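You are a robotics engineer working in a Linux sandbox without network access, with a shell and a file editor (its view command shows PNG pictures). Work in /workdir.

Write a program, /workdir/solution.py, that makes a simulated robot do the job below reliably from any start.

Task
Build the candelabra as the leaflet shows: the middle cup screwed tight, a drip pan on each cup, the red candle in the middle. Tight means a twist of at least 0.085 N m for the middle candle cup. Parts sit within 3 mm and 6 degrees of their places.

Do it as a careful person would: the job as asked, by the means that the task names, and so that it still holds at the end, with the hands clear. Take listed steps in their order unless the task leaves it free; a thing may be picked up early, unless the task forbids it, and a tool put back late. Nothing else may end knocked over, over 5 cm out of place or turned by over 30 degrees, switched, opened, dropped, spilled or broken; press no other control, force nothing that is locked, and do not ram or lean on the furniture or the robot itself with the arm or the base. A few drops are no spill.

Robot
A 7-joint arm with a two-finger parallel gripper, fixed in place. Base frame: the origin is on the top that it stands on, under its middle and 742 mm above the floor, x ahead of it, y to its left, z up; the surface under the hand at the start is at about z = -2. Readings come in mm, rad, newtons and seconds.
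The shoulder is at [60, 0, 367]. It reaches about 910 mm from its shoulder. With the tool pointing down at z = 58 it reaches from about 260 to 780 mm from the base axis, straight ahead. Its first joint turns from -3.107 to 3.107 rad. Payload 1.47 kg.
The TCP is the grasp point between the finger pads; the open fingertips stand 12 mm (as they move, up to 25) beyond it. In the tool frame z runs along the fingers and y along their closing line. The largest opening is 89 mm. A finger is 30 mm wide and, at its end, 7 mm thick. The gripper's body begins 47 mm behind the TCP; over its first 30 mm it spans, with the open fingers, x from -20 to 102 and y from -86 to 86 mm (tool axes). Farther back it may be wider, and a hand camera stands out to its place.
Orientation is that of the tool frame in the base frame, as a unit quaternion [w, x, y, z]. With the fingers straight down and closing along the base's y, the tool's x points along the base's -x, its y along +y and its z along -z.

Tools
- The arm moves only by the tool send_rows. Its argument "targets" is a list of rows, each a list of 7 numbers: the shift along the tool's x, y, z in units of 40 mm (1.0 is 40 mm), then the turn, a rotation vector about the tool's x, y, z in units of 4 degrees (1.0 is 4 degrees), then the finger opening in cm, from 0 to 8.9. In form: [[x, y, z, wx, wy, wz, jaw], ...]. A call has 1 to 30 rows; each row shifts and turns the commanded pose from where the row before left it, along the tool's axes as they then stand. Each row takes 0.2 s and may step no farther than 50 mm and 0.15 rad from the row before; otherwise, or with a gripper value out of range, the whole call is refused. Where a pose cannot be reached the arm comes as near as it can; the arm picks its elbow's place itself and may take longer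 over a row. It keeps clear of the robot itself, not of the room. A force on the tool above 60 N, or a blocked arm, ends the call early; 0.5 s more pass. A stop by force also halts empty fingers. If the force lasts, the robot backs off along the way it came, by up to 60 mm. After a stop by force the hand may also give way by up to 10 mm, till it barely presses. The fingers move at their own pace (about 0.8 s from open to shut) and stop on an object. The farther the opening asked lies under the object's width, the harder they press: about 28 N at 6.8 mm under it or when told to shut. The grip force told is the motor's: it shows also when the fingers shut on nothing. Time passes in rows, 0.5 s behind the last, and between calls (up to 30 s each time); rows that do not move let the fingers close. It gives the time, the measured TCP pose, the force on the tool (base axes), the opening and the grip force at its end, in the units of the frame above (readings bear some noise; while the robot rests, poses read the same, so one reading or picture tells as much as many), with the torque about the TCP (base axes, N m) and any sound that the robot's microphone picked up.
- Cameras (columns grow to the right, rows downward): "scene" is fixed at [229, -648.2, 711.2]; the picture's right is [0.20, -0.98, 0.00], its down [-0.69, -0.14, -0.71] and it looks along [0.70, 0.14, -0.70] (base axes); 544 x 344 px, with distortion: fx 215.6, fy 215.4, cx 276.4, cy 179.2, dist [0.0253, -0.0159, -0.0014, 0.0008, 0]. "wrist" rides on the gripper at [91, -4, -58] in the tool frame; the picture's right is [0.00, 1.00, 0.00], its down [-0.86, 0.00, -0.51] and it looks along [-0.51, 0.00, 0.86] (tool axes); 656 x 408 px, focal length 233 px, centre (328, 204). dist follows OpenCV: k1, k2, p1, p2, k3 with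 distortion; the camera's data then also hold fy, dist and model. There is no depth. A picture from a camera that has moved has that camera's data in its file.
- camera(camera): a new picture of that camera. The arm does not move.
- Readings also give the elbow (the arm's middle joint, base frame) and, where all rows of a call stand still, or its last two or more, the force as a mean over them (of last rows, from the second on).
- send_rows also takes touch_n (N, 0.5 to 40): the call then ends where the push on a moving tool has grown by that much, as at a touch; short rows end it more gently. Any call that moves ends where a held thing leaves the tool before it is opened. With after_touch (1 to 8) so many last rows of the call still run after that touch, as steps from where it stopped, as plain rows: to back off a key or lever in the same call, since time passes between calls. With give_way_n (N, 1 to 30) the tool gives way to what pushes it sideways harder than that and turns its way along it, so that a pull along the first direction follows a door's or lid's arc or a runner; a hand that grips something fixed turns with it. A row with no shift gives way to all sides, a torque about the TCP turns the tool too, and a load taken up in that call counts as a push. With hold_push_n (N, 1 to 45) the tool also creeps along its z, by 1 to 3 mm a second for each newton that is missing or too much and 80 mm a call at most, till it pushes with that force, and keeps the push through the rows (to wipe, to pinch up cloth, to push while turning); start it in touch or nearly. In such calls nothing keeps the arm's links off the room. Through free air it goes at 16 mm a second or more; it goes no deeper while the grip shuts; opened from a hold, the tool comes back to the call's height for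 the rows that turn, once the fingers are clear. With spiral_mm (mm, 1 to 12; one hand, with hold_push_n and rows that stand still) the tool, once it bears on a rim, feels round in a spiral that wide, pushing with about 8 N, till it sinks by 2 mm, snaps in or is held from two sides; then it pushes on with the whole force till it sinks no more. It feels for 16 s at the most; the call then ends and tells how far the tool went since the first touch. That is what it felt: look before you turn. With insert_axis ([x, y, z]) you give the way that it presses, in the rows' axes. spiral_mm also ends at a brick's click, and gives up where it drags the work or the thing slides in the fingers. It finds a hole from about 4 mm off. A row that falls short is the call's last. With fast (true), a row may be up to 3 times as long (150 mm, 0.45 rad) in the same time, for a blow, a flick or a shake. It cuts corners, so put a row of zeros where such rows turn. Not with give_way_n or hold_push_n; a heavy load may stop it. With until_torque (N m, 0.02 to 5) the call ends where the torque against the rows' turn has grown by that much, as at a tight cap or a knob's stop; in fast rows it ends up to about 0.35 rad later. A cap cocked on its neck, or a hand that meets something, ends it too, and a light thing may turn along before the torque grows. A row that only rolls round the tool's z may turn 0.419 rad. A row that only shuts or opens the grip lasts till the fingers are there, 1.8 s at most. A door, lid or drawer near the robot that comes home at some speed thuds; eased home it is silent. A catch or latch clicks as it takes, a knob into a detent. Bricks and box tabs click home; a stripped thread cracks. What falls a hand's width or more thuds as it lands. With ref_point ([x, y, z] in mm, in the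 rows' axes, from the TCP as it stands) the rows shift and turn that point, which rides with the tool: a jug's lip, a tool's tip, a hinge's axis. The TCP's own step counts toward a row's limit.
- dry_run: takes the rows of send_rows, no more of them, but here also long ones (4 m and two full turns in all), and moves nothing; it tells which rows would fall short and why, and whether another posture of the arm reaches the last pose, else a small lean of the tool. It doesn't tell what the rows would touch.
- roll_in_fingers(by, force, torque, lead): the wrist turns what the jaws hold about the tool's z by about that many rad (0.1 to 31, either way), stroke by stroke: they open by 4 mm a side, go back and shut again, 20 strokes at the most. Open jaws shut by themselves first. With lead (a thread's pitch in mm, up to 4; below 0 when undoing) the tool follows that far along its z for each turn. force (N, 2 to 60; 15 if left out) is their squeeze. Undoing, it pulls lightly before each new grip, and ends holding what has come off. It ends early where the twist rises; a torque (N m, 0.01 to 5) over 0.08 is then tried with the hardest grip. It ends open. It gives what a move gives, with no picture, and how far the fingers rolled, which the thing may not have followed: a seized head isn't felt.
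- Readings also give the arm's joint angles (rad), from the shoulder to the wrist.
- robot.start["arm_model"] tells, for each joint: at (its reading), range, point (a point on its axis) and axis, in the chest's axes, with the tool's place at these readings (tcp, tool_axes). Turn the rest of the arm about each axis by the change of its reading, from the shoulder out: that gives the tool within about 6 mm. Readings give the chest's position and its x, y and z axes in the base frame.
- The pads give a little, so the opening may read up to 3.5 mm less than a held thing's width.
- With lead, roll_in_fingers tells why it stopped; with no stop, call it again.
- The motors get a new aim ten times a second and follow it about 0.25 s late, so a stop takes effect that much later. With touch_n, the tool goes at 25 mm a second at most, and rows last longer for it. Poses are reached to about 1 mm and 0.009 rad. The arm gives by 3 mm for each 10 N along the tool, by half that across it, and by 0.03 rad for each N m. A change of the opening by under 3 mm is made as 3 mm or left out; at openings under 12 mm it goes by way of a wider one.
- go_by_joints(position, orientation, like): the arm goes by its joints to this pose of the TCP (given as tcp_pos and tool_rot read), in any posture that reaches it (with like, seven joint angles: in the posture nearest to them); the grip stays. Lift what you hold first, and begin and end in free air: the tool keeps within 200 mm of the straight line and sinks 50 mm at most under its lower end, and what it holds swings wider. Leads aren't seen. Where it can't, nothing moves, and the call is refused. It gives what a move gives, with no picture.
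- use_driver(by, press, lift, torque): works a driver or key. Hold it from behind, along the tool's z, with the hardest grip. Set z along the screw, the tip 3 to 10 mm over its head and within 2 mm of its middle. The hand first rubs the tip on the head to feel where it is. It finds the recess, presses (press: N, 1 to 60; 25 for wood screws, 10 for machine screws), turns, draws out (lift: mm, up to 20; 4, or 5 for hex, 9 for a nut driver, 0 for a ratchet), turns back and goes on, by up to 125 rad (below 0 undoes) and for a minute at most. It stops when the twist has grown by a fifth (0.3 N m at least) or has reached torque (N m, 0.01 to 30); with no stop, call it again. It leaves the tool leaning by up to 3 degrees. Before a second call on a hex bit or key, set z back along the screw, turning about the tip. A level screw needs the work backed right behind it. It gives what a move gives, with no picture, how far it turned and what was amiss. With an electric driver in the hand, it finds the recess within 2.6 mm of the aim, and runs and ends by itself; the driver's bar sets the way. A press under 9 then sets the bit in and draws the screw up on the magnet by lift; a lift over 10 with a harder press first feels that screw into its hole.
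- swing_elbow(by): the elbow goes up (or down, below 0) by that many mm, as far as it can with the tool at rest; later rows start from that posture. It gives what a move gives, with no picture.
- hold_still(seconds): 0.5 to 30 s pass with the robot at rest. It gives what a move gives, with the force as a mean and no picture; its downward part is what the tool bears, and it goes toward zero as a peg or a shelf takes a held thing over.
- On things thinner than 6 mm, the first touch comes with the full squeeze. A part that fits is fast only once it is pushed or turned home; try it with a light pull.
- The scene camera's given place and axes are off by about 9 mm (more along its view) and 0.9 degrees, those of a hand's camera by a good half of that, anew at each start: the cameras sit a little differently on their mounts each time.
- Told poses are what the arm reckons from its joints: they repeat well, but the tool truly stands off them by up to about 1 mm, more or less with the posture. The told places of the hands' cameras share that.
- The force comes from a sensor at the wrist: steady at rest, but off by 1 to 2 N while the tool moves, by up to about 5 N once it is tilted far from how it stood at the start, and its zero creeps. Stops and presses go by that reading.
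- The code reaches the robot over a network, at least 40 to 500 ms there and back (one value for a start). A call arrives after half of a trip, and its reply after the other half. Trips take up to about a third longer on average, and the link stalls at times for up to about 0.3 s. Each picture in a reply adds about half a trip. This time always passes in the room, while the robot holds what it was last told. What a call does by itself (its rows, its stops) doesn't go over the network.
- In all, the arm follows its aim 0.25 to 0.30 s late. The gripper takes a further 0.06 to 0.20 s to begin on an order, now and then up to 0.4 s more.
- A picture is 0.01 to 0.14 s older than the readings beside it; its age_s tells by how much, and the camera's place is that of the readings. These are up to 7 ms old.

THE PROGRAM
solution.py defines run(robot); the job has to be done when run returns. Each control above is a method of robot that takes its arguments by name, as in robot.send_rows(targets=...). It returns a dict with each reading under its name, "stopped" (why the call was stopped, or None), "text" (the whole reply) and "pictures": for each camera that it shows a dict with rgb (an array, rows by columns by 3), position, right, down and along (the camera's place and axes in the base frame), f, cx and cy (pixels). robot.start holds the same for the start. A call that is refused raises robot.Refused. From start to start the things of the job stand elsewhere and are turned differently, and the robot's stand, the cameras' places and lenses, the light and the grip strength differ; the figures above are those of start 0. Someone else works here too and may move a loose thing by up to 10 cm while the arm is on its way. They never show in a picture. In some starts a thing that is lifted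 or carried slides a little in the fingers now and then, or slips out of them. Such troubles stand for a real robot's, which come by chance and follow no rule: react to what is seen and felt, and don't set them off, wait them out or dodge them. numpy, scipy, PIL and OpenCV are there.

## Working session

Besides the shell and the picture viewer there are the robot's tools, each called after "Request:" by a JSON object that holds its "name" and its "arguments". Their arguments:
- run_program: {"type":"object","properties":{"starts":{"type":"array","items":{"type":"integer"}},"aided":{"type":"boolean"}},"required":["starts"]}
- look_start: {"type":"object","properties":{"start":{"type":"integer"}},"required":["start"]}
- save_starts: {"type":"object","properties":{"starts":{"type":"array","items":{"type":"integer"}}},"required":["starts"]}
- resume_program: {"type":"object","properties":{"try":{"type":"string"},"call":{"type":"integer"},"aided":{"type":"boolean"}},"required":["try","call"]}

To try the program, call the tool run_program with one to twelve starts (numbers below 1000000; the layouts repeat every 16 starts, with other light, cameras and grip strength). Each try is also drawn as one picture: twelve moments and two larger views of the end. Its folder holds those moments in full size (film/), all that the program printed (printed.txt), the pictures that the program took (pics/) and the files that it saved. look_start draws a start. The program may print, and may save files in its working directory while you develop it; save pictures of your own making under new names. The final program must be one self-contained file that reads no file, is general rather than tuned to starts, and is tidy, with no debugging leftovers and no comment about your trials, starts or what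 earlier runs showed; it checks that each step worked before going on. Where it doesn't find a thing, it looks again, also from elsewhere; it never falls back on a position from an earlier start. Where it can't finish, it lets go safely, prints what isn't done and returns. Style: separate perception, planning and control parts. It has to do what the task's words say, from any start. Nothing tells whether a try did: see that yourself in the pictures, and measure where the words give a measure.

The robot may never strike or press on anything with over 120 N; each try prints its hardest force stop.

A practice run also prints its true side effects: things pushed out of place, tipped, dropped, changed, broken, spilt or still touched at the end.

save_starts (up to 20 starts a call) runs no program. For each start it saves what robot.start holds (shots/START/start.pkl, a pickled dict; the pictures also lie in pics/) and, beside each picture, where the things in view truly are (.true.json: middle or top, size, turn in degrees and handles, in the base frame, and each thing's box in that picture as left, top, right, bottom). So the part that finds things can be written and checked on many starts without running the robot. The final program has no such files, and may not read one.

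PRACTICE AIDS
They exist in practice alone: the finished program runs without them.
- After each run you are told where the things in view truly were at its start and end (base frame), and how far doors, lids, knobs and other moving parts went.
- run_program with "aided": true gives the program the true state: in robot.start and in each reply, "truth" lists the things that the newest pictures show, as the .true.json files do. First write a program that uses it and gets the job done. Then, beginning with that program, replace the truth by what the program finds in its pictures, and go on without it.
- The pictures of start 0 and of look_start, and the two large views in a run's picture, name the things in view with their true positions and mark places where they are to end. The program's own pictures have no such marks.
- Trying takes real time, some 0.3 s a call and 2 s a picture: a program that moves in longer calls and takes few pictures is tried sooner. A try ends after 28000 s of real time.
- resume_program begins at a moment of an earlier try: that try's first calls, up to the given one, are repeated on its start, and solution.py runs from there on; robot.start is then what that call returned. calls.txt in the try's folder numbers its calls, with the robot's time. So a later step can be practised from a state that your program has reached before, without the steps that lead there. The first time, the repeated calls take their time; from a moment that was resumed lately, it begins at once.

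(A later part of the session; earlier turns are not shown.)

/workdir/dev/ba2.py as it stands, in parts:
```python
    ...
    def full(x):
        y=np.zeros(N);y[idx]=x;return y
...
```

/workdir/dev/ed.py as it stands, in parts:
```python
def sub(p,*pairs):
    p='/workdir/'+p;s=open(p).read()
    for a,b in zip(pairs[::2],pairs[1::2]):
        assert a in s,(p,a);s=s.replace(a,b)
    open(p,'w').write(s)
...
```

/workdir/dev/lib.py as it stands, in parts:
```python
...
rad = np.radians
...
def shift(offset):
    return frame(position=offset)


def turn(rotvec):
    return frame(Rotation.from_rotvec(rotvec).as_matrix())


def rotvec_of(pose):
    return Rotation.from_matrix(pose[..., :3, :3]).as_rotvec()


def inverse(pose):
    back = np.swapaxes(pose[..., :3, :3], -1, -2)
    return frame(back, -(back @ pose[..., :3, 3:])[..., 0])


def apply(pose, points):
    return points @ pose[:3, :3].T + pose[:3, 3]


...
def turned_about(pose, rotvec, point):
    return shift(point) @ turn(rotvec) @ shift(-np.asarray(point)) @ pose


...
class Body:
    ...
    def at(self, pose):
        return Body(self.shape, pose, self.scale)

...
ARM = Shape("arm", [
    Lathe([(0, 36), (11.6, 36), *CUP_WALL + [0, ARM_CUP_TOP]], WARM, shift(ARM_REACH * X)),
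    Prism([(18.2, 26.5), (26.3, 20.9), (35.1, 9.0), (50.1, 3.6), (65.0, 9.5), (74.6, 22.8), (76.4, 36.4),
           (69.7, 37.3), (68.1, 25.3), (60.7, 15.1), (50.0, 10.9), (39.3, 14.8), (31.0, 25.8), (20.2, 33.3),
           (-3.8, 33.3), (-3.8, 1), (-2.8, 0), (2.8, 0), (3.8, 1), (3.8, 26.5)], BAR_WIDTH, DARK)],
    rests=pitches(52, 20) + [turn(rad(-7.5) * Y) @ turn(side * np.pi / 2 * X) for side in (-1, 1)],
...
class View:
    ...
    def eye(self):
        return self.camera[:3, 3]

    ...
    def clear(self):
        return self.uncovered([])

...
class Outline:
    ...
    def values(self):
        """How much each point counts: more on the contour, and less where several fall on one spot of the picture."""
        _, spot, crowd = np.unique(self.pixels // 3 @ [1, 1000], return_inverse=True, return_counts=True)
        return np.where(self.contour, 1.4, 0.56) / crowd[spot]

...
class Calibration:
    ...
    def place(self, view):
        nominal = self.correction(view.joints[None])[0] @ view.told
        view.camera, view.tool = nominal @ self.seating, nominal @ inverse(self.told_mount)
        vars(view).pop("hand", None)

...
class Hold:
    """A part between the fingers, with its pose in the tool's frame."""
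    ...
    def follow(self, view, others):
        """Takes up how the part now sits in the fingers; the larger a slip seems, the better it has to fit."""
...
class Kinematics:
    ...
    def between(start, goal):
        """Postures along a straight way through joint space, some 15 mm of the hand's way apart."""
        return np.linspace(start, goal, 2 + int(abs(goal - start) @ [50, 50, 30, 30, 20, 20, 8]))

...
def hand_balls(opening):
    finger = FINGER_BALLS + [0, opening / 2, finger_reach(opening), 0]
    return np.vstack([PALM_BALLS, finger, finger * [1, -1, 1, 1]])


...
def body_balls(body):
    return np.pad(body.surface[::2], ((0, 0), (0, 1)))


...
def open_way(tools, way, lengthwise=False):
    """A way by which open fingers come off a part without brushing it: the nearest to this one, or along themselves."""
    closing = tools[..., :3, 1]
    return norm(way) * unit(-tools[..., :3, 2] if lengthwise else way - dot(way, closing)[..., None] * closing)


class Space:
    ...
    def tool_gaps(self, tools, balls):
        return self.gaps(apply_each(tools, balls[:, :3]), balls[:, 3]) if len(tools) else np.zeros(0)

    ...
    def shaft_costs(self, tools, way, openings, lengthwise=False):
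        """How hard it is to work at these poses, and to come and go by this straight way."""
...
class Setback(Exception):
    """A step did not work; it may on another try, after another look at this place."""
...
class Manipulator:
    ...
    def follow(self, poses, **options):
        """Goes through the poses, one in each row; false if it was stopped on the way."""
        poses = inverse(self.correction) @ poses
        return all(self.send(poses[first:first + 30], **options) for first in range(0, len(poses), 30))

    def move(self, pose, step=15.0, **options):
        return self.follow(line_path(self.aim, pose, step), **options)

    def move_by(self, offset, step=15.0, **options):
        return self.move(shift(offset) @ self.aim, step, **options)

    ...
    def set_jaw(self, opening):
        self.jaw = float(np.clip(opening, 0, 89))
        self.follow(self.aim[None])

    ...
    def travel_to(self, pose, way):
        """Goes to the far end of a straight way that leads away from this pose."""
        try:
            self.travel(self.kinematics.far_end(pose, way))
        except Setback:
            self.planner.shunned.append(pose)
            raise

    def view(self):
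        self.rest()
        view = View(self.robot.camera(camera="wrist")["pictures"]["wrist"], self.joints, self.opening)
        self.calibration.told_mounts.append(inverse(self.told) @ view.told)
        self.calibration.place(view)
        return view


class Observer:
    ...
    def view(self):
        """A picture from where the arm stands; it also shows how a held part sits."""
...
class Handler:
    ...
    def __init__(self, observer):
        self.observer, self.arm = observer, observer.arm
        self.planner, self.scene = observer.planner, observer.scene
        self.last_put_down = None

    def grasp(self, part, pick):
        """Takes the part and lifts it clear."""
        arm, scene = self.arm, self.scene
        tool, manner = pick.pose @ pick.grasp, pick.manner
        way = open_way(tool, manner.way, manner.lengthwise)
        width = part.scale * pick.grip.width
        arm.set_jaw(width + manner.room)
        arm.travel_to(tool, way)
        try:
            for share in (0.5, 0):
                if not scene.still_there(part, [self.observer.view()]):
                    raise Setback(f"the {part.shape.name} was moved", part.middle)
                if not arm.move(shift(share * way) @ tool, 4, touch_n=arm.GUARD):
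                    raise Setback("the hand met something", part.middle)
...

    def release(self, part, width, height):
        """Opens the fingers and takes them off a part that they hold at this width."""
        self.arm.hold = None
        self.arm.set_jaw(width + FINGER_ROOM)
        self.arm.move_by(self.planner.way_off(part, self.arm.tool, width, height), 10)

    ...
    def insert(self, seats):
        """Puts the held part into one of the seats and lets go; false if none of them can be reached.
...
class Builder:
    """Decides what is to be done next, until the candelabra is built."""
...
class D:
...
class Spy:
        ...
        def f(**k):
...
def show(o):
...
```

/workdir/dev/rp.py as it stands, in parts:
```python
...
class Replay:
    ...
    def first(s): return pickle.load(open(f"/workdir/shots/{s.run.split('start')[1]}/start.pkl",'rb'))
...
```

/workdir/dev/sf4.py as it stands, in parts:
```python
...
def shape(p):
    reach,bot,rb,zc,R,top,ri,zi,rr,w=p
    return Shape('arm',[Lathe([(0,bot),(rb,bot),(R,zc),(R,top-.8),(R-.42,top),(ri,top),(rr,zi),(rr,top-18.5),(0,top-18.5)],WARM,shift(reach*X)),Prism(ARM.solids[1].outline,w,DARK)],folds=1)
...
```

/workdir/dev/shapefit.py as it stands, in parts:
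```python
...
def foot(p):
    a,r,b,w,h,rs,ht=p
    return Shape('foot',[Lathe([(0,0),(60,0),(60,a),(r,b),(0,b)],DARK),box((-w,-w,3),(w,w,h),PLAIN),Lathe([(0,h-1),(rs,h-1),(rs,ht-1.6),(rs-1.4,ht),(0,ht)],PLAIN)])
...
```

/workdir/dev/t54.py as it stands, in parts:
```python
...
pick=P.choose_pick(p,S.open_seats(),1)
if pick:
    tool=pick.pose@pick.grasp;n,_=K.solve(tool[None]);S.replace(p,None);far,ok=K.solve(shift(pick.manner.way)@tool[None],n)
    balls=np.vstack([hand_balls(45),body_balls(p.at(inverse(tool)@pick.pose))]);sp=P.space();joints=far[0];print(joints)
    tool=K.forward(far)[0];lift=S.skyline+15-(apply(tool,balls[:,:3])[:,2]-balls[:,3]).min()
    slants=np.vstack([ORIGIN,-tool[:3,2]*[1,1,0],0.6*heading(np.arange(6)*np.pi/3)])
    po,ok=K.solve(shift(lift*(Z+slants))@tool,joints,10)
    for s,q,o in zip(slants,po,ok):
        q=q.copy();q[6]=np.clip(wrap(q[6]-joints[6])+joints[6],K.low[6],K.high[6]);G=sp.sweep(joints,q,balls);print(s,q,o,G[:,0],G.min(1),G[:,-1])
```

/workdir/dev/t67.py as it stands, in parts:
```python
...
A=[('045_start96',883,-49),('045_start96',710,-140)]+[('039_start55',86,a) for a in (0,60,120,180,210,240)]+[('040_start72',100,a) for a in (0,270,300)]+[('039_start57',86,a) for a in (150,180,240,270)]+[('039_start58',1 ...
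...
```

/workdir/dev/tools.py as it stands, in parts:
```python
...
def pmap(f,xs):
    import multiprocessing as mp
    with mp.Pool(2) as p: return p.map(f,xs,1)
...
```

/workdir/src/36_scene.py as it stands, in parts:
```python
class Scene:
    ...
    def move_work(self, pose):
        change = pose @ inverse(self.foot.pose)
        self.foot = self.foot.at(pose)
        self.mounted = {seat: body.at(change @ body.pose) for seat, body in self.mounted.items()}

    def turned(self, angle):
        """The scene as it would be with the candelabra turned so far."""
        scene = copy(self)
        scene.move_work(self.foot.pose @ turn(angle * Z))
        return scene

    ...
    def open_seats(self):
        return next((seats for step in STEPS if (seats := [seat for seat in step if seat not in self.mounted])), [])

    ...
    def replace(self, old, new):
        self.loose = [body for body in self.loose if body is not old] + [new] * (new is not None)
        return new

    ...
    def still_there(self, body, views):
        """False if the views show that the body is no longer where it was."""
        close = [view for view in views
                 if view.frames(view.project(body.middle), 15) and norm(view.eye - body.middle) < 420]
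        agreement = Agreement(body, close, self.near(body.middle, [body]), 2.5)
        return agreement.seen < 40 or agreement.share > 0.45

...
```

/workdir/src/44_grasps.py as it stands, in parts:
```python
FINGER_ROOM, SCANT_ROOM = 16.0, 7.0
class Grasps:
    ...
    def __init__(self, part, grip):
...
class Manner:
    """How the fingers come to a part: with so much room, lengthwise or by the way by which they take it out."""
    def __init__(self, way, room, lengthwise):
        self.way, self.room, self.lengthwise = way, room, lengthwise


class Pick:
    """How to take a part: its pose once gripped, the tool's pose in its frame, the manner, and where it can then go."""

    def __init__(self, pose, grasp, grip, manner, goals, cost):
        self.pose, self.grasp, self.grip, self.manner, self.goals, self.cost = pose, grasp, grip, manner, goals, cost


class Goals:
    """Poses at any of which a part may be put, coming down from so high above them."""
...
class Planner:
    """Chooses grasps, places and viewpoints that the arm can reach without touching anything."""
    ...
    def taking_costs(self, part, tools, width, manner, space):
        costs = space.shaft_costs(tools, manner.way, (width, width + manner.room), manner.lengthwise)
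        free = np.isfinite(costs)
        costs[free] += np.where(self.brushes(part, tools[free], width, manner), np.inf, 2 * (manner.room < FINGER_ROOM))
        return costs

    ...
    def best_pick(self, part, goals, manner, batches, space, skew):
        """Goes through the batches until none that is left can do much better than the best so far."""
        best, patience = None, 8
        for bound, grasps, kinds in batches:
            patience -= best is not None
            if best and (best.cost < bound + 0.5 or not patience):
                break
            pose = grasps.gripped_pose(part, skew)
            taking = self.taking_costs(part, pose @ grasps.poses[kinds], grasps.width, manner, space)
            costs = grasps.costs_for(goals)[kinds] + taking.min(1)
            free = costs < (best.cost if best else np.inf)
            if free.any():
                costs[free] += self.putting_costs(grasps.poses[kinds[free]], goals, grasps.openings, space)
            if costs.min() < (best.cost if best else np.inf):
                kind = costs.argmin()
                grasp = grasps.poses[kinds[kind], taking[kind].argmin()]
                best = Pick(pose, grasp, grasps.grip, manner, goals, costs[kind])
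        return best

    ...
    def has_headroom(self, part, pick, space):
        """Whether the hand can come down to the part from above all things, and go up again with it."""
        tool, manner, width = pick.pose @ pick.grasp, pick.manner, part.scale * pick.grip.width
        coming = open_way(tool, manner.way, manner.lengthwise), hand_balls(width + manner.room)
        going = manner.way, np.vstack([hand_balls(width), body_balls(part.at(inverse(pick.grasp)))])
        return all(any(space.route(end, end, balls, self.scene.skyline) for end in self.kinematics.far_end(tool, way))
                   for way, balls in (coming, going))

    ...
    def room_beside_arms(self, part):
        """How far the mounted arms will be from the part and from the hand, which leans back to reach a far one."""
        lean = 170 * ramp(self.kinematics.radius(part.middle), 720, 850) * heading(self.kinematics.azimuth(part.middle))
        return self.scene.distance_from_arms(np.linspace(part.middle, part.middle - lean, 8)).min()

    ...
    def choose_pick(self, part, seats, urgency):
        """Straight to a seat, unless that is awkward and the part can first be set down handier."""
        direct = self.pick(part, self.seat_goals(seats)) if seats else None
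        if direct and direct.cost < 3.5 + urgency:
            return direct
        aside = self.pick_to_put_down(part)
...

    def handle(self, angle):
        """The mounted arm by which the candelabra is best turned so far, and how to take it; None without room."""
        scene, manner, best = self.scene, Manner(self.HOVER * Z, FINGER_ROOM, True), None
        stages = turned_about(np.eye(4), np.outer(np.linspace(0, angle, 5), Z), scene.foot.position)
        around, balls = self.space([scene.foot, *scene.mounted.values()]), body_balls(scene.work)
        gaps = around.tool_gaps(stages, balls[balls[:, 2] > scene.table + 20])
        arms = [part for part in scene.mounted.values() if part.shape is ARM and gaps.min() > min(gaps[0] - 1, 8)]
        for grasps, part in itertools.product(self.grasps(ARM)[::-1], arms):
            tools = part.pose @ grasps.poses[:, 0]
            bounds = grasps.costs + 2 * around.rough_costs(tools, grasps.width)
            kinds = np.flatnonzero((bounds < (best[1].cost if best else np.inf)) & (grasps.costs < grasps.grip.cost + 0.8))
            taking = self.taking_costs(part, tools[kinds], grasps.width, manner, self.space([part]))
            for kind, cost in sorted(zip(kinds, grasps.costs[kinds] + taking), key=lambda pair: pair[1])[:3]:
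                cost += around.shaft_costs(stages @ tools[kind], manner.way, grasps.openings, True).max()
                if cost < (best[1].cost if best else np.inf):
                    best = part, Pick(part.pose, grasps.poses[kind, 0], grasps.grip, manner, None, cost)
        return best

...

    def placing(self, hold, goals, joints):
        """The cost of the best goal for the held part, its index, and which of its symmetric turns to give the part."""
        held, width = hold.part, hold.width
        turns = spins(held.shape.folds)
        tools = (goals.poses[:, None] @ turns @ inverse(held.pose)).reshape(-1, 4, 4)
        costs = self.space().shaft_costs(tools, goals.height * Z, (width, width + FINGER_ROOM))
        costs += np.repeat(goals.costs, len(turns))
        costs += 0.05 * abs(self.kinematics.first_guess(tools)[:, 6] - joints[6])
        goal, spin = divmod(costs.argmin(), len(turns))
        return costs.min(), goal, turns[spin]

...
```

```bash
cd /workdir && cat dev/debug.py; cat dev/e12.py; cat dev/t58.py; cat dev/build.sh
```

```text
# ---------------- development hooks ----------------
import pickle, time, os, sys, traceback, io
np.set_printoptions(suppress=True, linewidth=200, precision=2)
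_LOG = None
def log(*a):
    global _LOG
    _LOG = _LOG or open('log.txt', 'w')
    print(f'[{D.calls}]', *a, file=_LOG, flush=True)
class D:
    calls = 0; truth = []; views = 0; t0 = time.time(); last = None
_STATIC = [FOOT, COLUMN, HUB, ARM, COLLAR, CUP, PAN, *CANDLES, BLOCK, RACK, LEAFLET, STAND, *SEATS]
_STATIC += [g for s in _STATIC[:9] for g in s.grips]
class _P(pickle.Pickler):
    def persistent_id(s, o):
        if isinstance(o, Spy): return 'robot'
        if isinstance(o, (Shape, Seat, Body, Grip)):
            for i, x in enumerate(_STATIC):
                if x is o: return str(i)
    def reducer_override(s, o):
        if type(o).__name__ in globals() and globals()[type(o).__name__] is type(o) and type(o).__module__ == Body.__module__:
            d = {k: v for k, v in vars(o).items() if k not in ('image', 'colours', 'clear', 'features', 'surface', 'distance_table')}
            if 'known_grasps' in d: d['known_grasps'] = {}
            return eval, (f'__new_{type(o).__name__}',), d
        return NotImplemented
class _U(pickle.Unpickler):
    robot = None
    def persistent_load(s, i): return s.robot if i == 'robot' else _STATIC[int(i)]
    def find_class(s, m, n):
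        if n == 'eval': return lambda name: object.__new__(globals()[name[6:]])
        return super().find_class(m, n)
def dump(o, f):
    with open(f, 'wb') as h: _P(h).dump(o)
def undump(f, robot=None):
    u = _U(open(f, 'rb')); u.robot = robot; return u.load()
class Spy:
    def __init__(s, r): s.r = r; s.start = r.start; s.Refused = r.Refused; D.truth = r.start.get('truth', [])
    def __getattr__(s, n):
        def f(**k):
            try: o = getattr(s.r, n)(**k)
            except s.Refused as e: log('REFUSED', n, e); raise
            D.calls += 1
            if n == 'camera': D.truth = o.get('truth', []); return o
            x = ''
            if n == 'go_by_joints': x = f"dq={abs(np.array(k['like']) - o['joint angles']).max():.2f} dp={norm(np.array(k['position']) - o['tcp_pos']):.1f}"
            elif n == 'send_rows': x = f"n={len(k['targets'])} sum={np.sum(k['targets'], 0)[:3] * 40} { {a: b for a, b in k.items() if a != 'targets'} or ''}"
            elif n != 'hold_still': x = str(k)
            extra = {a: b for a, b in o.items() if a[:4] not in ('join', 'mean', 'stop') and a not in ('stopped', 'text', 'clock', 'tcp_pos', 'tool_rot', 'ft_force', 'torque', 'gripper_width', 'gripper_force', 'joint angles', 'elbow', 'pictures', 'truth', 'chest position', 'chest axes')}
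            log('   ', n[:4], x, f"t={o['clock']:.0f} p={np.array(o['tcp_pos'])} F={np.array(o['ft_force'])} w={o['gripper_width']} Tz={o['torque'][2]}", (o['stopped'] or '').replace('the force on the tool changed by as much as was asked; the commanded pose now lies on the row', 'TOUCH')[:150], extra or '', o['text'] if n == 'roll_in_fingers' or 'spiral_mm' in k else '')
            return o
        return f
def vs_truth(b):
    if not D.truth: return ''
    t = min(D.truth, key=lambda t: norm(b.middle - t['centre']))
    return f"| {t['name']} err={b.middle - t['centre']} tilt={t['tilt']} yaw={t['yaw']}" if norm(b.middle - t['centre']) < 30 else ''
def show(o):
    if isinstance(o, Body): return f"<{o.shape.name} {o.middle} s={o.scale:.3f} tilt={np.degrees(angle_between(o.axis, Z)):.1f} yaw={np.degrees(yaw_of(o.pose[:3, 0])):.1f} {vs_truth(o)}>"
    if isinstance(o, Seat): return o.name
    if isinstance(o, View): return f'v{o.number}'
    if isinstance(o, Goals): return f'goals{len(o.poses)}'
    if isinstance(o, Pick): return f"Pick(cost={o.cost:.1f} grip={o.grip.place[:3, 3]} at={o.grasp[:3, 3]} z={o.grasp[:3, 2]} x={o.grasp[:3, 0]} way={o.manner.way} room={o.manner.room} {o.manner.lengthwise} {'seat' if o.goals.seats else 'table'})"
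    if isinstance(o, (list, tuple)): return '[' + ' '.join(map(show, o)) + ']'
    if isinstance(o, np.ndarray) and o.shape == (4, 4): return f'P{o[:3, 3]}'
    if isinstance(o, np.ndarray) and o.size > 8: return '~'
    if isinstance(o, float): return f'{o:.2f}'
    return str(o)
def trace(cls, *names, after=None, args=True):
    for n in names:
        if not hasattr(cls, n): continue
        def w(s, *a, _f=getattr(cls, n), _n=n, **k):
            t = time.process_time()
            try: r = _f(s, *a, **k)
            except Setback as e: log(_n, 'SETBACK', e); raise
            t = time.process_time() - t
            log(_n, show(a) if args else '', '->', show(r), after(s, *a) if after else '', f'cpu={t:.1f}' if t > 1 else '')
            return r
        setattr(cls, n, w)
def _view(s, _f=Observer.view):
    v = _f(s); v.number = D.views; D.views += 1; D.last = v
    os.makedirs('v', exist_ok=True); dump((v, s.scene, s.arm.hold, D.truth), f'v/{v.number}.pkl'); log('view', v.number)
    return v
Observer.view = _view
trace(Scene, 'update', 'find_work', 'forget_moved')
trace(Scene, 'search', after=lambda s, *a: f'missing={[x.name for x in s.missing()]}', args=False)
trace(Scene, 'follow_work', 'measure_work', after=lambda s, *a: show(s.foot))
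trace(Scene, 'follow_seat', after=lambda s, seat, *a: show(s.seat_pose(seat)))
def _over(s, seat, views, *a, _f=Scene.part_over):
    p = _f(s, seat, views, *a)
    if p:
        q = p.at(s.seat_pose(seat)); log('SEAT', seat.name, len(views), f'share={Agreement(p, views, s.near(p.middle, [s.mounted.get(seat)])).share:.2f} misfit={s.misfit(seat, p):.2f} off={(p.middle - q.middle) @ q.pose[:3, :3]} deg={np.degrees(angle_between(p.axis, q.axis)):.1f}', vs_truth(p))
    else: log('SEAT', seat.name, len(views), None)
    return p
Scene.part_over = _over
def _follow(s, v, *a, _f=Hold.follow):
    p = s.part.pose; r = _f(s, v, *a); log('hold', show(r), f'seen={Agreement(s.body(v.tool), [v], *a).seen:.0f}', 'moved', (s.part.pose - p)[:3, 3], 'deg', np.degrees(rotvec_of(s.part.pose @ inverse(p))), show(s.body(v.tool))); return r
Hold.follow = _follow
trace(Planner, 'pick', args=False)
trace(Handler, 'grasp', 'release', 'put_down', 'insert', 'screw', 'tighten', 'run_down', args=False)
trace(Handler, 'lower', after=lambda s, pose, g, f, *a: f'at {f} N dev={((s.arm.held.position - pose[:3, 3]) * [1, 1, 0] @ pose[:3, :3])[:2]} rel={((s.arm.held.position - s.scene.foot.position) * [1, 1, 0] @ pose[:3, :3])[:2]}', args=False)
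trace(Observer, 'review', 'search', 'find_work', 'confirm', args=False)
trace(Builder, 'fetch', 'deliver', args=False)
def _advance(s, _f=Builder.advance):
    log('=== advance', show(s.scene.open_seats()[:1]), f'real={time.time() - D.t0:.0f} cpu={time.process_time():.0f}'); keep, s.observer.survey_views = s.observer.survey_views, []
    dump(s, f'v/state{D.calls}.pkl'); s.observer.survey_views = keep
    return _f(s)
Builder.advance = _advance
_run = run
def run(robot):
    try: _run(Spy(robot))
    except Exception as e: log(traceback.format_exc()); print('CRASH', repr(e))
def resume(robot, path):
    r = Spy(robot); b = undump(path, r); b.observer.survey = lambda: None
    b.observer.survey = int; b.arm.rest(); return b


def run(robot):
    b = Builder(robot); b.observer.survey(); S, arm = b.scene, b.arm
    def report(tag):
        views = b.observer.look_round(S.foot.point(50 * Z), 4, 150)
        S.follow_work(views); out = [tag]
        for seat, part in S.mounted.items():
            p = fit(part, views, leeway(2, 4), S.near(part.middle, [part]), (4, 2, 1.5, 1.5))
            l = inverse(S.foot.pose) @ p.pose
            out.append(f"{seat.name} tilt {np.degrees(np.arccos(min(l[2,2],1))):.1f} to {np.degrees(yaw_of(l[:3,2])):.0f} at {(l[:3,3]-S.foot.scale*seat.place[:3,3]).round(1)}")
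        T = robot.camera(camera="wrist").get("truth")
        T = T if isinstance(T, list) else T.get("things", T)
        out += [str([(t["name"][-6:], t["tilt"], t["yaw"], t["centre"][2]) for t in T if t["name"][-4:] in ("foot", "lumn", " hub")])]
        print(*out, round(np.degrees(yaw_of(S.foot.pose[:3, 0]))))
    def work(n, force, twist, width, z, nudge=(0, 0, 0)):
        tool = shift(S.foot.point(z * Z) + (finger_reach(width * S.foot.scale) - 9) * Z) @ tools[n]
        arm.set_jaw(width * S.foot.scale + 16); arm.travel_to(tool, 110 * Z)
        assert arm.move(tool, 4, touch_n=4)
        arm.set_jaw(width * S.foot.scale - 9)
        arm.move_by(-8 * Z, 0.5, touch_n=force); print("force", arm.force)
        arm.set_jaw(width * S.foot.scale + 16); arm.move_by(110 * Z, 10)
    tools = {}
    release = b.handler.release
    def spy(part, width, height):
        tools[len(S.mounted)] = arm.aim, width, height, part
        release(part, width, height)
    b.handler.release = spy
    def again(n, force, twist):
        tool, width, height, part = tools[n]
        tool = shift(1.0 * Z) @ tool
        arm.set_jaw(width + 16); arm.travel_to(tool, height * Z)
        assert arm.move(tool, 4, touch_n=4)
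        arm.set_jaw(width - 9)
        arm.move_by(-8 * Z, 0.5, touch_n=force); arm.rest(); print("force", arm.force, (arm.tool - tool)[:3, 3].round(1))
        if twist:
            arm.follow(np.array([turned_about(arm.aim, rad(a) * Z, S.foot.position) for a in np.linspace(0, twist, 10)]))
        release(part, width, height)
    for n in (0, 1):
        while len(S.mounted) <= n: b.attempt(b.advance)
        report("placed")
        again(n, 18, 0); report("pressed")
        again(n, 10, 15 if n == 0 else 2); report("twisted")
from rp import *
RUNS=sorted(os.path.basename(d) for d in glob.glob('/workdir/runs/039_*')+glob.glob('/workdir/runs/040_*'))
RUNS=list({int(r.split('start')[1])%16:r for r in RUNS}.values())
STEP={COLUMN:0,HUB:1,ARM:2,COLLAR:3,CUP:4,PAN:5}
def check(R,S,P,p):
    pick=P.choose_pick(p,S.open_seats(),3)
    if not pick: return 'NONE'
    tool=pick.pose@pick.grasp;way=open_way(tool,pick.manner.way,pick.manner.lengthwise)
    K=R.K;n,_=K.solve(tool[None]);far,ok=K.solve(shift(way)@tool[None],n)
    home=K.solve((shift([450,0,400])@leaning(0,0))[None])[0][0];w=p.scale*pick.grip.width
    r=P.space().route(home,far[0],hand_balls(round(w+pick.manner.room)),S.skyline)
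    far2,ok2=K.solve(shift(pick.manner.way)@tool[None],n)
    r2=P.space([p]).route(far2[0],home,np.vstack([hand_balls(round(w)),body_balls(p.at(inverse(tool)@pick.pose))]),S.skyline)
    return 'ok' if ok[0] and r and r2 else f'route {bool(ok[0])} {bool(r)} {bool(r2)}'
def job(run):
    R=Replay(run);S0=R.survey();rng=np.random.default_rng(int(run.split('start')[1]));out=[];n=0
    for i,b in enumerate(S0.loose):
        if b.shape not in STEP: continue
        for rep in range(int(sys.argv[1]) if b.shape is not ARM else 2):
            S=R.built([],STEP[b.shape]);P=Planner(R.K,S);p=min(S.lying(b.shape),key=lambda q:norm(q.middle-b.middle));S.replace(p,None)
            for _ in range(20):
                q=p.at(shift(rng.uniform(40,100)*heading(rng.uniform(0,7)))@p.pose)
                if min(o.distance(q.surface).min() for o in S.obstacles())>5: break
            else: continue
            q=P.squared_up(q);S.loose.append(q);n+=1
            if (r:=check(R,S,P,q))!='ok':
                near=sorted((round(o.distance(q.surface).min()),o.shape.name[:8]) for o in S.obstacles([q]))[:3]
                out.append(f'{run} {b.shape.name} {p.middle[:2].round()}->{q.middle[:2].round()} {r} stem {norm((q.middle-S.foot.position)[:2]):.0f} {near}')
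    return n,out
if __name__=='__main__':
    rs=pmap(job,RUNS);print(sum(n for n,_ in rs),sum(len(o) for _,o in rs))
    for _,o in rs:
        for l in o: print(l)
#!/bin/bash
# usage: build.sh out [extra files]
out=$1; shift
cd /workdir; python3 - "$out" src/*.py "$@" <<'P'
import sys
open(sys.argv[1],'w').write('\n\n'.join(open(f).read() for f in sys.argv[2:]).replace('"""\n\n\nimport','"""\nimport'))
P
```

```bash
cd /workdir && python3 - <<'E'
import sys; sys.path.insert(0,'dev')
from ed import *
sub('src/36_scene.py','scene = copy(self)','scene = copy.copy(self)')
between('src/44_grasps.py','    def handle(self, angle):','    def placing(self, hold, goals, joints):','''    def handles(self):
        """Ways to take hold of the candelabra by one of its arms, the best first."""
        manner, handles = Manner(self.HOVER * Z, FINGER_ROOM, True), []
        arms = [part for part in self.scene.mounted.values() if part.shape is ARM]
        for part, grasps in itertools.product(arms, self.grasps(ARM)):
            firm = grasps.costs < grasps.grip.cost + 0.6
            poses = grasps.poses[firm, 0]
            costs = self.taking_costs(part, part.pose @ poses, grasps.width, manner, self.space([part]))
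            handles += [(part, Pick(part.pose, pose, grasps.grip, manner, None, cost))
                        for pose, cost in zip(poses, grasps.costs[firm] + costs) if np.isfinite(cost)]
        return sorted(handles, key=lambda handle: handle[1].cost)

    def turning_costs(self, handles, angle):
        """How hard it is to turn the candelabra so far by each of the handles, with its arms clear of all things."""
        scene = self.scene
        stages = turned_about(np.eye(4), np.outer(np.linspace(0, angle, 5), Z), scene.foot.position)
        space, balls = self.space([scene.foot, *scene.mounted.values()]), body_balls(scene.work)
        gaps = space.tool_gaps(stages, balls[balls[:, 2] > scene.table + 20])
        if gaps.min() < min(gaps[0] - 1, 8):
            return np.full(len(handles), np.inf)
        return np.array([pick.cost + space.shaft_costs(stages @ pick.tool, pick.manner.way, (0, 50), True).max()
                         for _, pick in handles])

    def freeing_turn(self, part, seats):
        """A handle and an angle by which to turn the candelabra so that the part can be taken; None if none helps."""
        handles, angles = self.handles()[:60], rad([15, -15, 30, -30, 45, -45])
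        afterwards = {angle: Planner(self.kinematics, self.scene.turned(angle)) for angle in angles}
        for angle in sorted(angles, key=lambda angle: -afterwards[angle].room_beside_arms(part)):
            costs = self.turning_costs(handles, angle)
            if np.isfinite(costs).any() and afterwards[angle].choose_pick(part, seats, np.inf):
                return *handles[costs.argmin()], angle
        return None

''')
sub('src/44_grasps.py',
'''        self.pose, self.grasp, self.grip, self.manner, self.goals, self.cost = pose, grasp, grip, manner, goals, cost
''','''        self.pose, self.grasp, self.grip, self.manner, self.goals, self.cost = pose, grasp, grip, manner, goals, cost
        self.tool = pose @ grasp
        self.approach = open_way(self.tool, manner.way, manner.lengthwise)
''',
'''        tool, manner, width = pick.pose @ pick.grasp, pick.manner, part.scale * pick.grip.width
        coming = open_way(tool, manner.way, manner.lengthwise), hand_balls(width + manner.room)
''','''        tool, manner, width = pick.tool, pick.manner, part.scale * pick.grip.width
        coming = pick.approach, hand_balls(width + manner.room)
''')
between('src/54_handler.py','    def grasp(self, part, pick):','    def release(self, part, width, height):','''    def take_hold(self, part, pick):
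        """Closes the fingers on the part; returns its width between them."""
        arm, tool, width = self.arm, pick.tool, part.scale * pick.grip.width
        arm.set_jaw(width + pick.manner.room)
        arm.travel_to(tool, pick.approach)
        try:
            for share in (0.5, 0):
                if not self.scene.still_there(part, [self.observer.view()]):
                    raise Setback(f"the {part.shape.name} was moved", part.middle)
                if not arm.move(shift(share * pick.approach) @ tool, 4, touch_n=arm.GUARD):
                    raise Setback("the hand met something", part.middle)
            arm.set_jaw(width - self.SQUEEZE)
            if not -4 < arm.opening - width < 3:
                arm.set_jaw(width + pick.manner.room)
                raise Setback(f"the fingers missed the {part.shape.name}", part.middle)
        except Setback:
            self.planner.shunned.append(tool)
            arm.move(shift(pick.approach) @ tool, 10)
            raise
        return width

    def grasp(self, part, pick):
        """Takes the part and lifts it clear."""
        arm, scene, width = self.arm, self.scene, self.take_hold(part, pick)
        scene.replace(part, None)
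        arm.hold = Hold(part.at(inverse(arm.tool) @ pick.pose), pick.grip)
        if not arm.move_by(pick.manner.way, 4, touch_n=self.SNAGGED):
            self.planner.shunned.append(pick.tool)
            arm.move(pick.tool, 4, touch_n=2 * self.SNAGGED)
            self.release(scene.replace(None, part), width, Planner.HOVER)
            raise Setback(f"the {part.shape.name} does not come free", part.middle)
        self.observer.view()

    def turn_work(self, part, pick, angle):
        """Slowly turns the candelabra about its stem by one of its arms, as far as it goes easily."""
        arm, scene, width = self.arm, self.scene, self.take_hold(part, pick)
        turns = np.outer(np.linspace(0, angle, 31)[1:], Z)
        if not arm.follow(turned_about(arm.aim, turns, scene.foot.position), touch_n=self.SNAGGED):
            self.planner.shunned.append(pick.tool)
        turned = turn(rotvec_of(arm.tool @ inverse(pick.tool)) * Z)
        scene.move_work(scene.foot.pose @ turned)
        scene.work_lost = True
        arm.set_jaw(width + FINGER_ROOM)
        arm.move_by(apply(turned, pick.approach), 10)

''')
sub('src/56_builder.py',
'''        if not pick:
            raise Setback(f"there is no way to take the {part.shape.name}")
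        self.insertions_left = 3 if pick.goals.seats else 0
        self.handler.grasp(part, pick)
''','''        if pick:
            self.insertions_left = 3 if pick.goals.seats else 0
            self.handler.grasp(part, pick)
        elif self.fetches > 1 and (freeing_turn := self.planner.freeing_turn(part, seats)):
            self.handler.turn_work(*freeing_turn)
            self.handler.last_put_down = part
        else:
            raise Setback(f"there is no way to take the {part.shape.name}")
''')
E
sed -i 's/last_put_down/made_handy/g' src/*.py; grep -n "made_handy" src/*.py; sed -n '/def between/,$p' dev/ed.py; dev/build.sh dev/lib.py dev/debug.py; awk 'length>120{print FILENAME": "FNR}' src/*.py; grep -c "def placing\|def release" src/*.py | grep -v ":0"
cat > dev/t69.py <<'E'
from t67 import *
def job(a):
    R,S,P,p=scene(*a);t=time.time();H=P.handles();t1=time.time()-t;f=P.freeing_turn(p,S.open_seats())
    return a,len(H),round(t1),round(time.time()-t),f and (show(f[1].cost),f[1].grip.place[:3,3],f[1].tool[:3,2],round(np.degrees(f[2])))
if __name__=='__main__':
    for l in pmap(job,A[:6]): print(*l)
E
cd dev; timeout 550 python3 t69.py
```

```text
src/54_handler.py:18:        self.made_handy = None
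src/54_handler.py:110:        self.made_handy = self.scene.replace(None, arm.held)
src/56_builder.py:19:        parts, latest = sorted(parts, key=self.planner.room_beside_arms), self.handler.made_handy
src/56_builder.py:30:            self.handler.made_handy = part
def between(p,a,b,new):
    p='/workdir/'+p;s=open(p).read();i=s.index(a);j=s.index(b,i+1) if b else len(s)
    open(p,'w').write(s[:i]+new+s[j:])
src/44_grasps.py:1
src/54_handler.py:1
('045_start96', 883, -49) 474 4 7 ('1.53', array([73.,  0., 50.]), array([-0., -0., -1.]), 45)
('045_start96', 710, -140) 474 4 7 ('1.53', array([73.,  0., 50.]), array([-0., -0., -1.]), 30)
('039_start55', 86, 0) 729 5 9 ('1.15', array([33. ,  0. , 17.6]), array([-0.22,  0.  , -0.97]), -30)
('039_start55', 86, 60) 729 5 9 ('1.15', array([33. ,  0. , 17.6]), array([-0.22,  0.  , -0.97]), 30)
('039_start55', 86, 120) 729 3 126 None
('039_start55', 86, 180) 729 3 287 ('1.15', array([33. ,  0. , 17.6]), array([-0.22,  0.  , -0.97]), -15)
```

```bash
cd /workdir && python3 - <<'E'
import sys; sys.path.insert(0,'dev')
from ed import *
sub('src/44_grasps.py',
'''    def __init__(self, pose, grasp, grip, manner, goals, cost):
        self.pose, self.grasp, self.grip, self.manner, self.goals, self.cost = pose, grasp, grip, manner, goals, cost
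        self.tool = pose @ grasp
''','''    def __init__(self, pose, grasp, grasps, manner, goals, cost):
        self.pose, self.grasp, self.manner, self.goals, self.cost = pose, grasp, manner, goals, cost
        self.tool, self.grip, self.width, self.openings = pose @ grasp, grasps.grip, grasps.width, grasps.openings
''',
'best = Pick(pose, grasp, grasps.grip, manner, goals, costs[kind])','best = Pick(pose, grasp, grasps, manner, goals, costs[kind])',
'''        tool, manner, width = pick.tool, pick.manner, part.scale * pick.grip.width
''','''        tool, manner, width = pick.tool, pick.manner, pick.width
''',
'Pick(part.pose, pose, grasps.grip, manner, None, cost)','Pick(part.pose, pose, grasps, manner, None, cost)',
'pick.manner.way, (0, 50), True).max()','pick.manner.way, pick.openings, True).max()')
sub('src/54_handler.py',
'''        """Closes the fingers on the part; returns its width between them."""
        arm, tool, width = self.arm, pick.tool, part.scale * pick.grip.width
''','''        """Brings the fingers to the part and closes them on it."""
        arm, tool, width = self.arm, pick.tool, pick.width
''',
'''            raise
        return width
''','''            raise
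''',
'''        arm, scene, width = self.arm, self.scene, self.take_hold(part, pick)
        scene.replace(part, None)
''','''        arm, scene = self.arm, self.scene
        self.take_hold(part, pick)
        scene.replace(part, None)
''',
'self.release(scene.replace(None, part), width, Planner.HOVER)','self.release(scene.replace(None, part), pick.width, Planner.HOVER)',
'''        arm, scene, width = self.arm, self.scene, self.take_hold(part, pick)
        turns =''','''        arm, scene = self.arm, self.scene
        self.take_hold(part, pick)
        turns =''',
'''        arm.set_jaw(width + FINGER_ROOM)
        arm.move_by(apply(turned''','''        arm.set_jaw(pick.width + FINGER_ROOM)
        arm.move_by(apply(turned''')
E
cat > dev/e13.py <<'E'
_advance0 = Builder.advance
_done = set()
def _adv(s):
    n = len(s.scene.mounted); S = s.scene
    if n in (6, 8, 13, 16) and n not in _done and not (s.arm.hold or S.work_lost or S.unchecked or not S.work_measured):
        _done.add(n)
        H = s.planner.handles()[:60]
        for angle in rad([45, -45, 30, -30, 15, -15]) * (1 if n in (6, 13) else -1):
            c = s.planner.turning_costs(H, angle)
            if np.isfinite(c).any():
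                part, pick = H[c.argmin()]
                def foot():
                    T = s.arm.robot.camera(camera="scene").get("truth")
                    return [(t["centre"], t["yaw"], t["tilt"]) for t in T if t["name"].endswith("foot")]
                a = foot(); k = len(s.planner.shunned)
                s.handler.turn_work(part, pick, angle)
                print("TURN", n, round(np.degrees(angle)), pick.grip.place[:3, 3], a, foot(), "stopped" * (len(s.planner.shunned) > k), D.calls)
                return True
        print("no turn", n, len(H))
    return _advance0(s)
Builder.advance = _adv
E
dev/build.sh dev/lib.py dev/debug.py; dev/build.sh solution.py dev/debug.py dev/e13.py; awk 'length>120{print FILENAME": "FNR}' src/*.py; python3 -m pyflakes solution.py 2>&1 | head; python3 -c "import solution"; df -h /workdir | tail -1
```

```text
python3.13: No module named pyflakes
/dev/vda        252G  9.6G   72G  12% /
```

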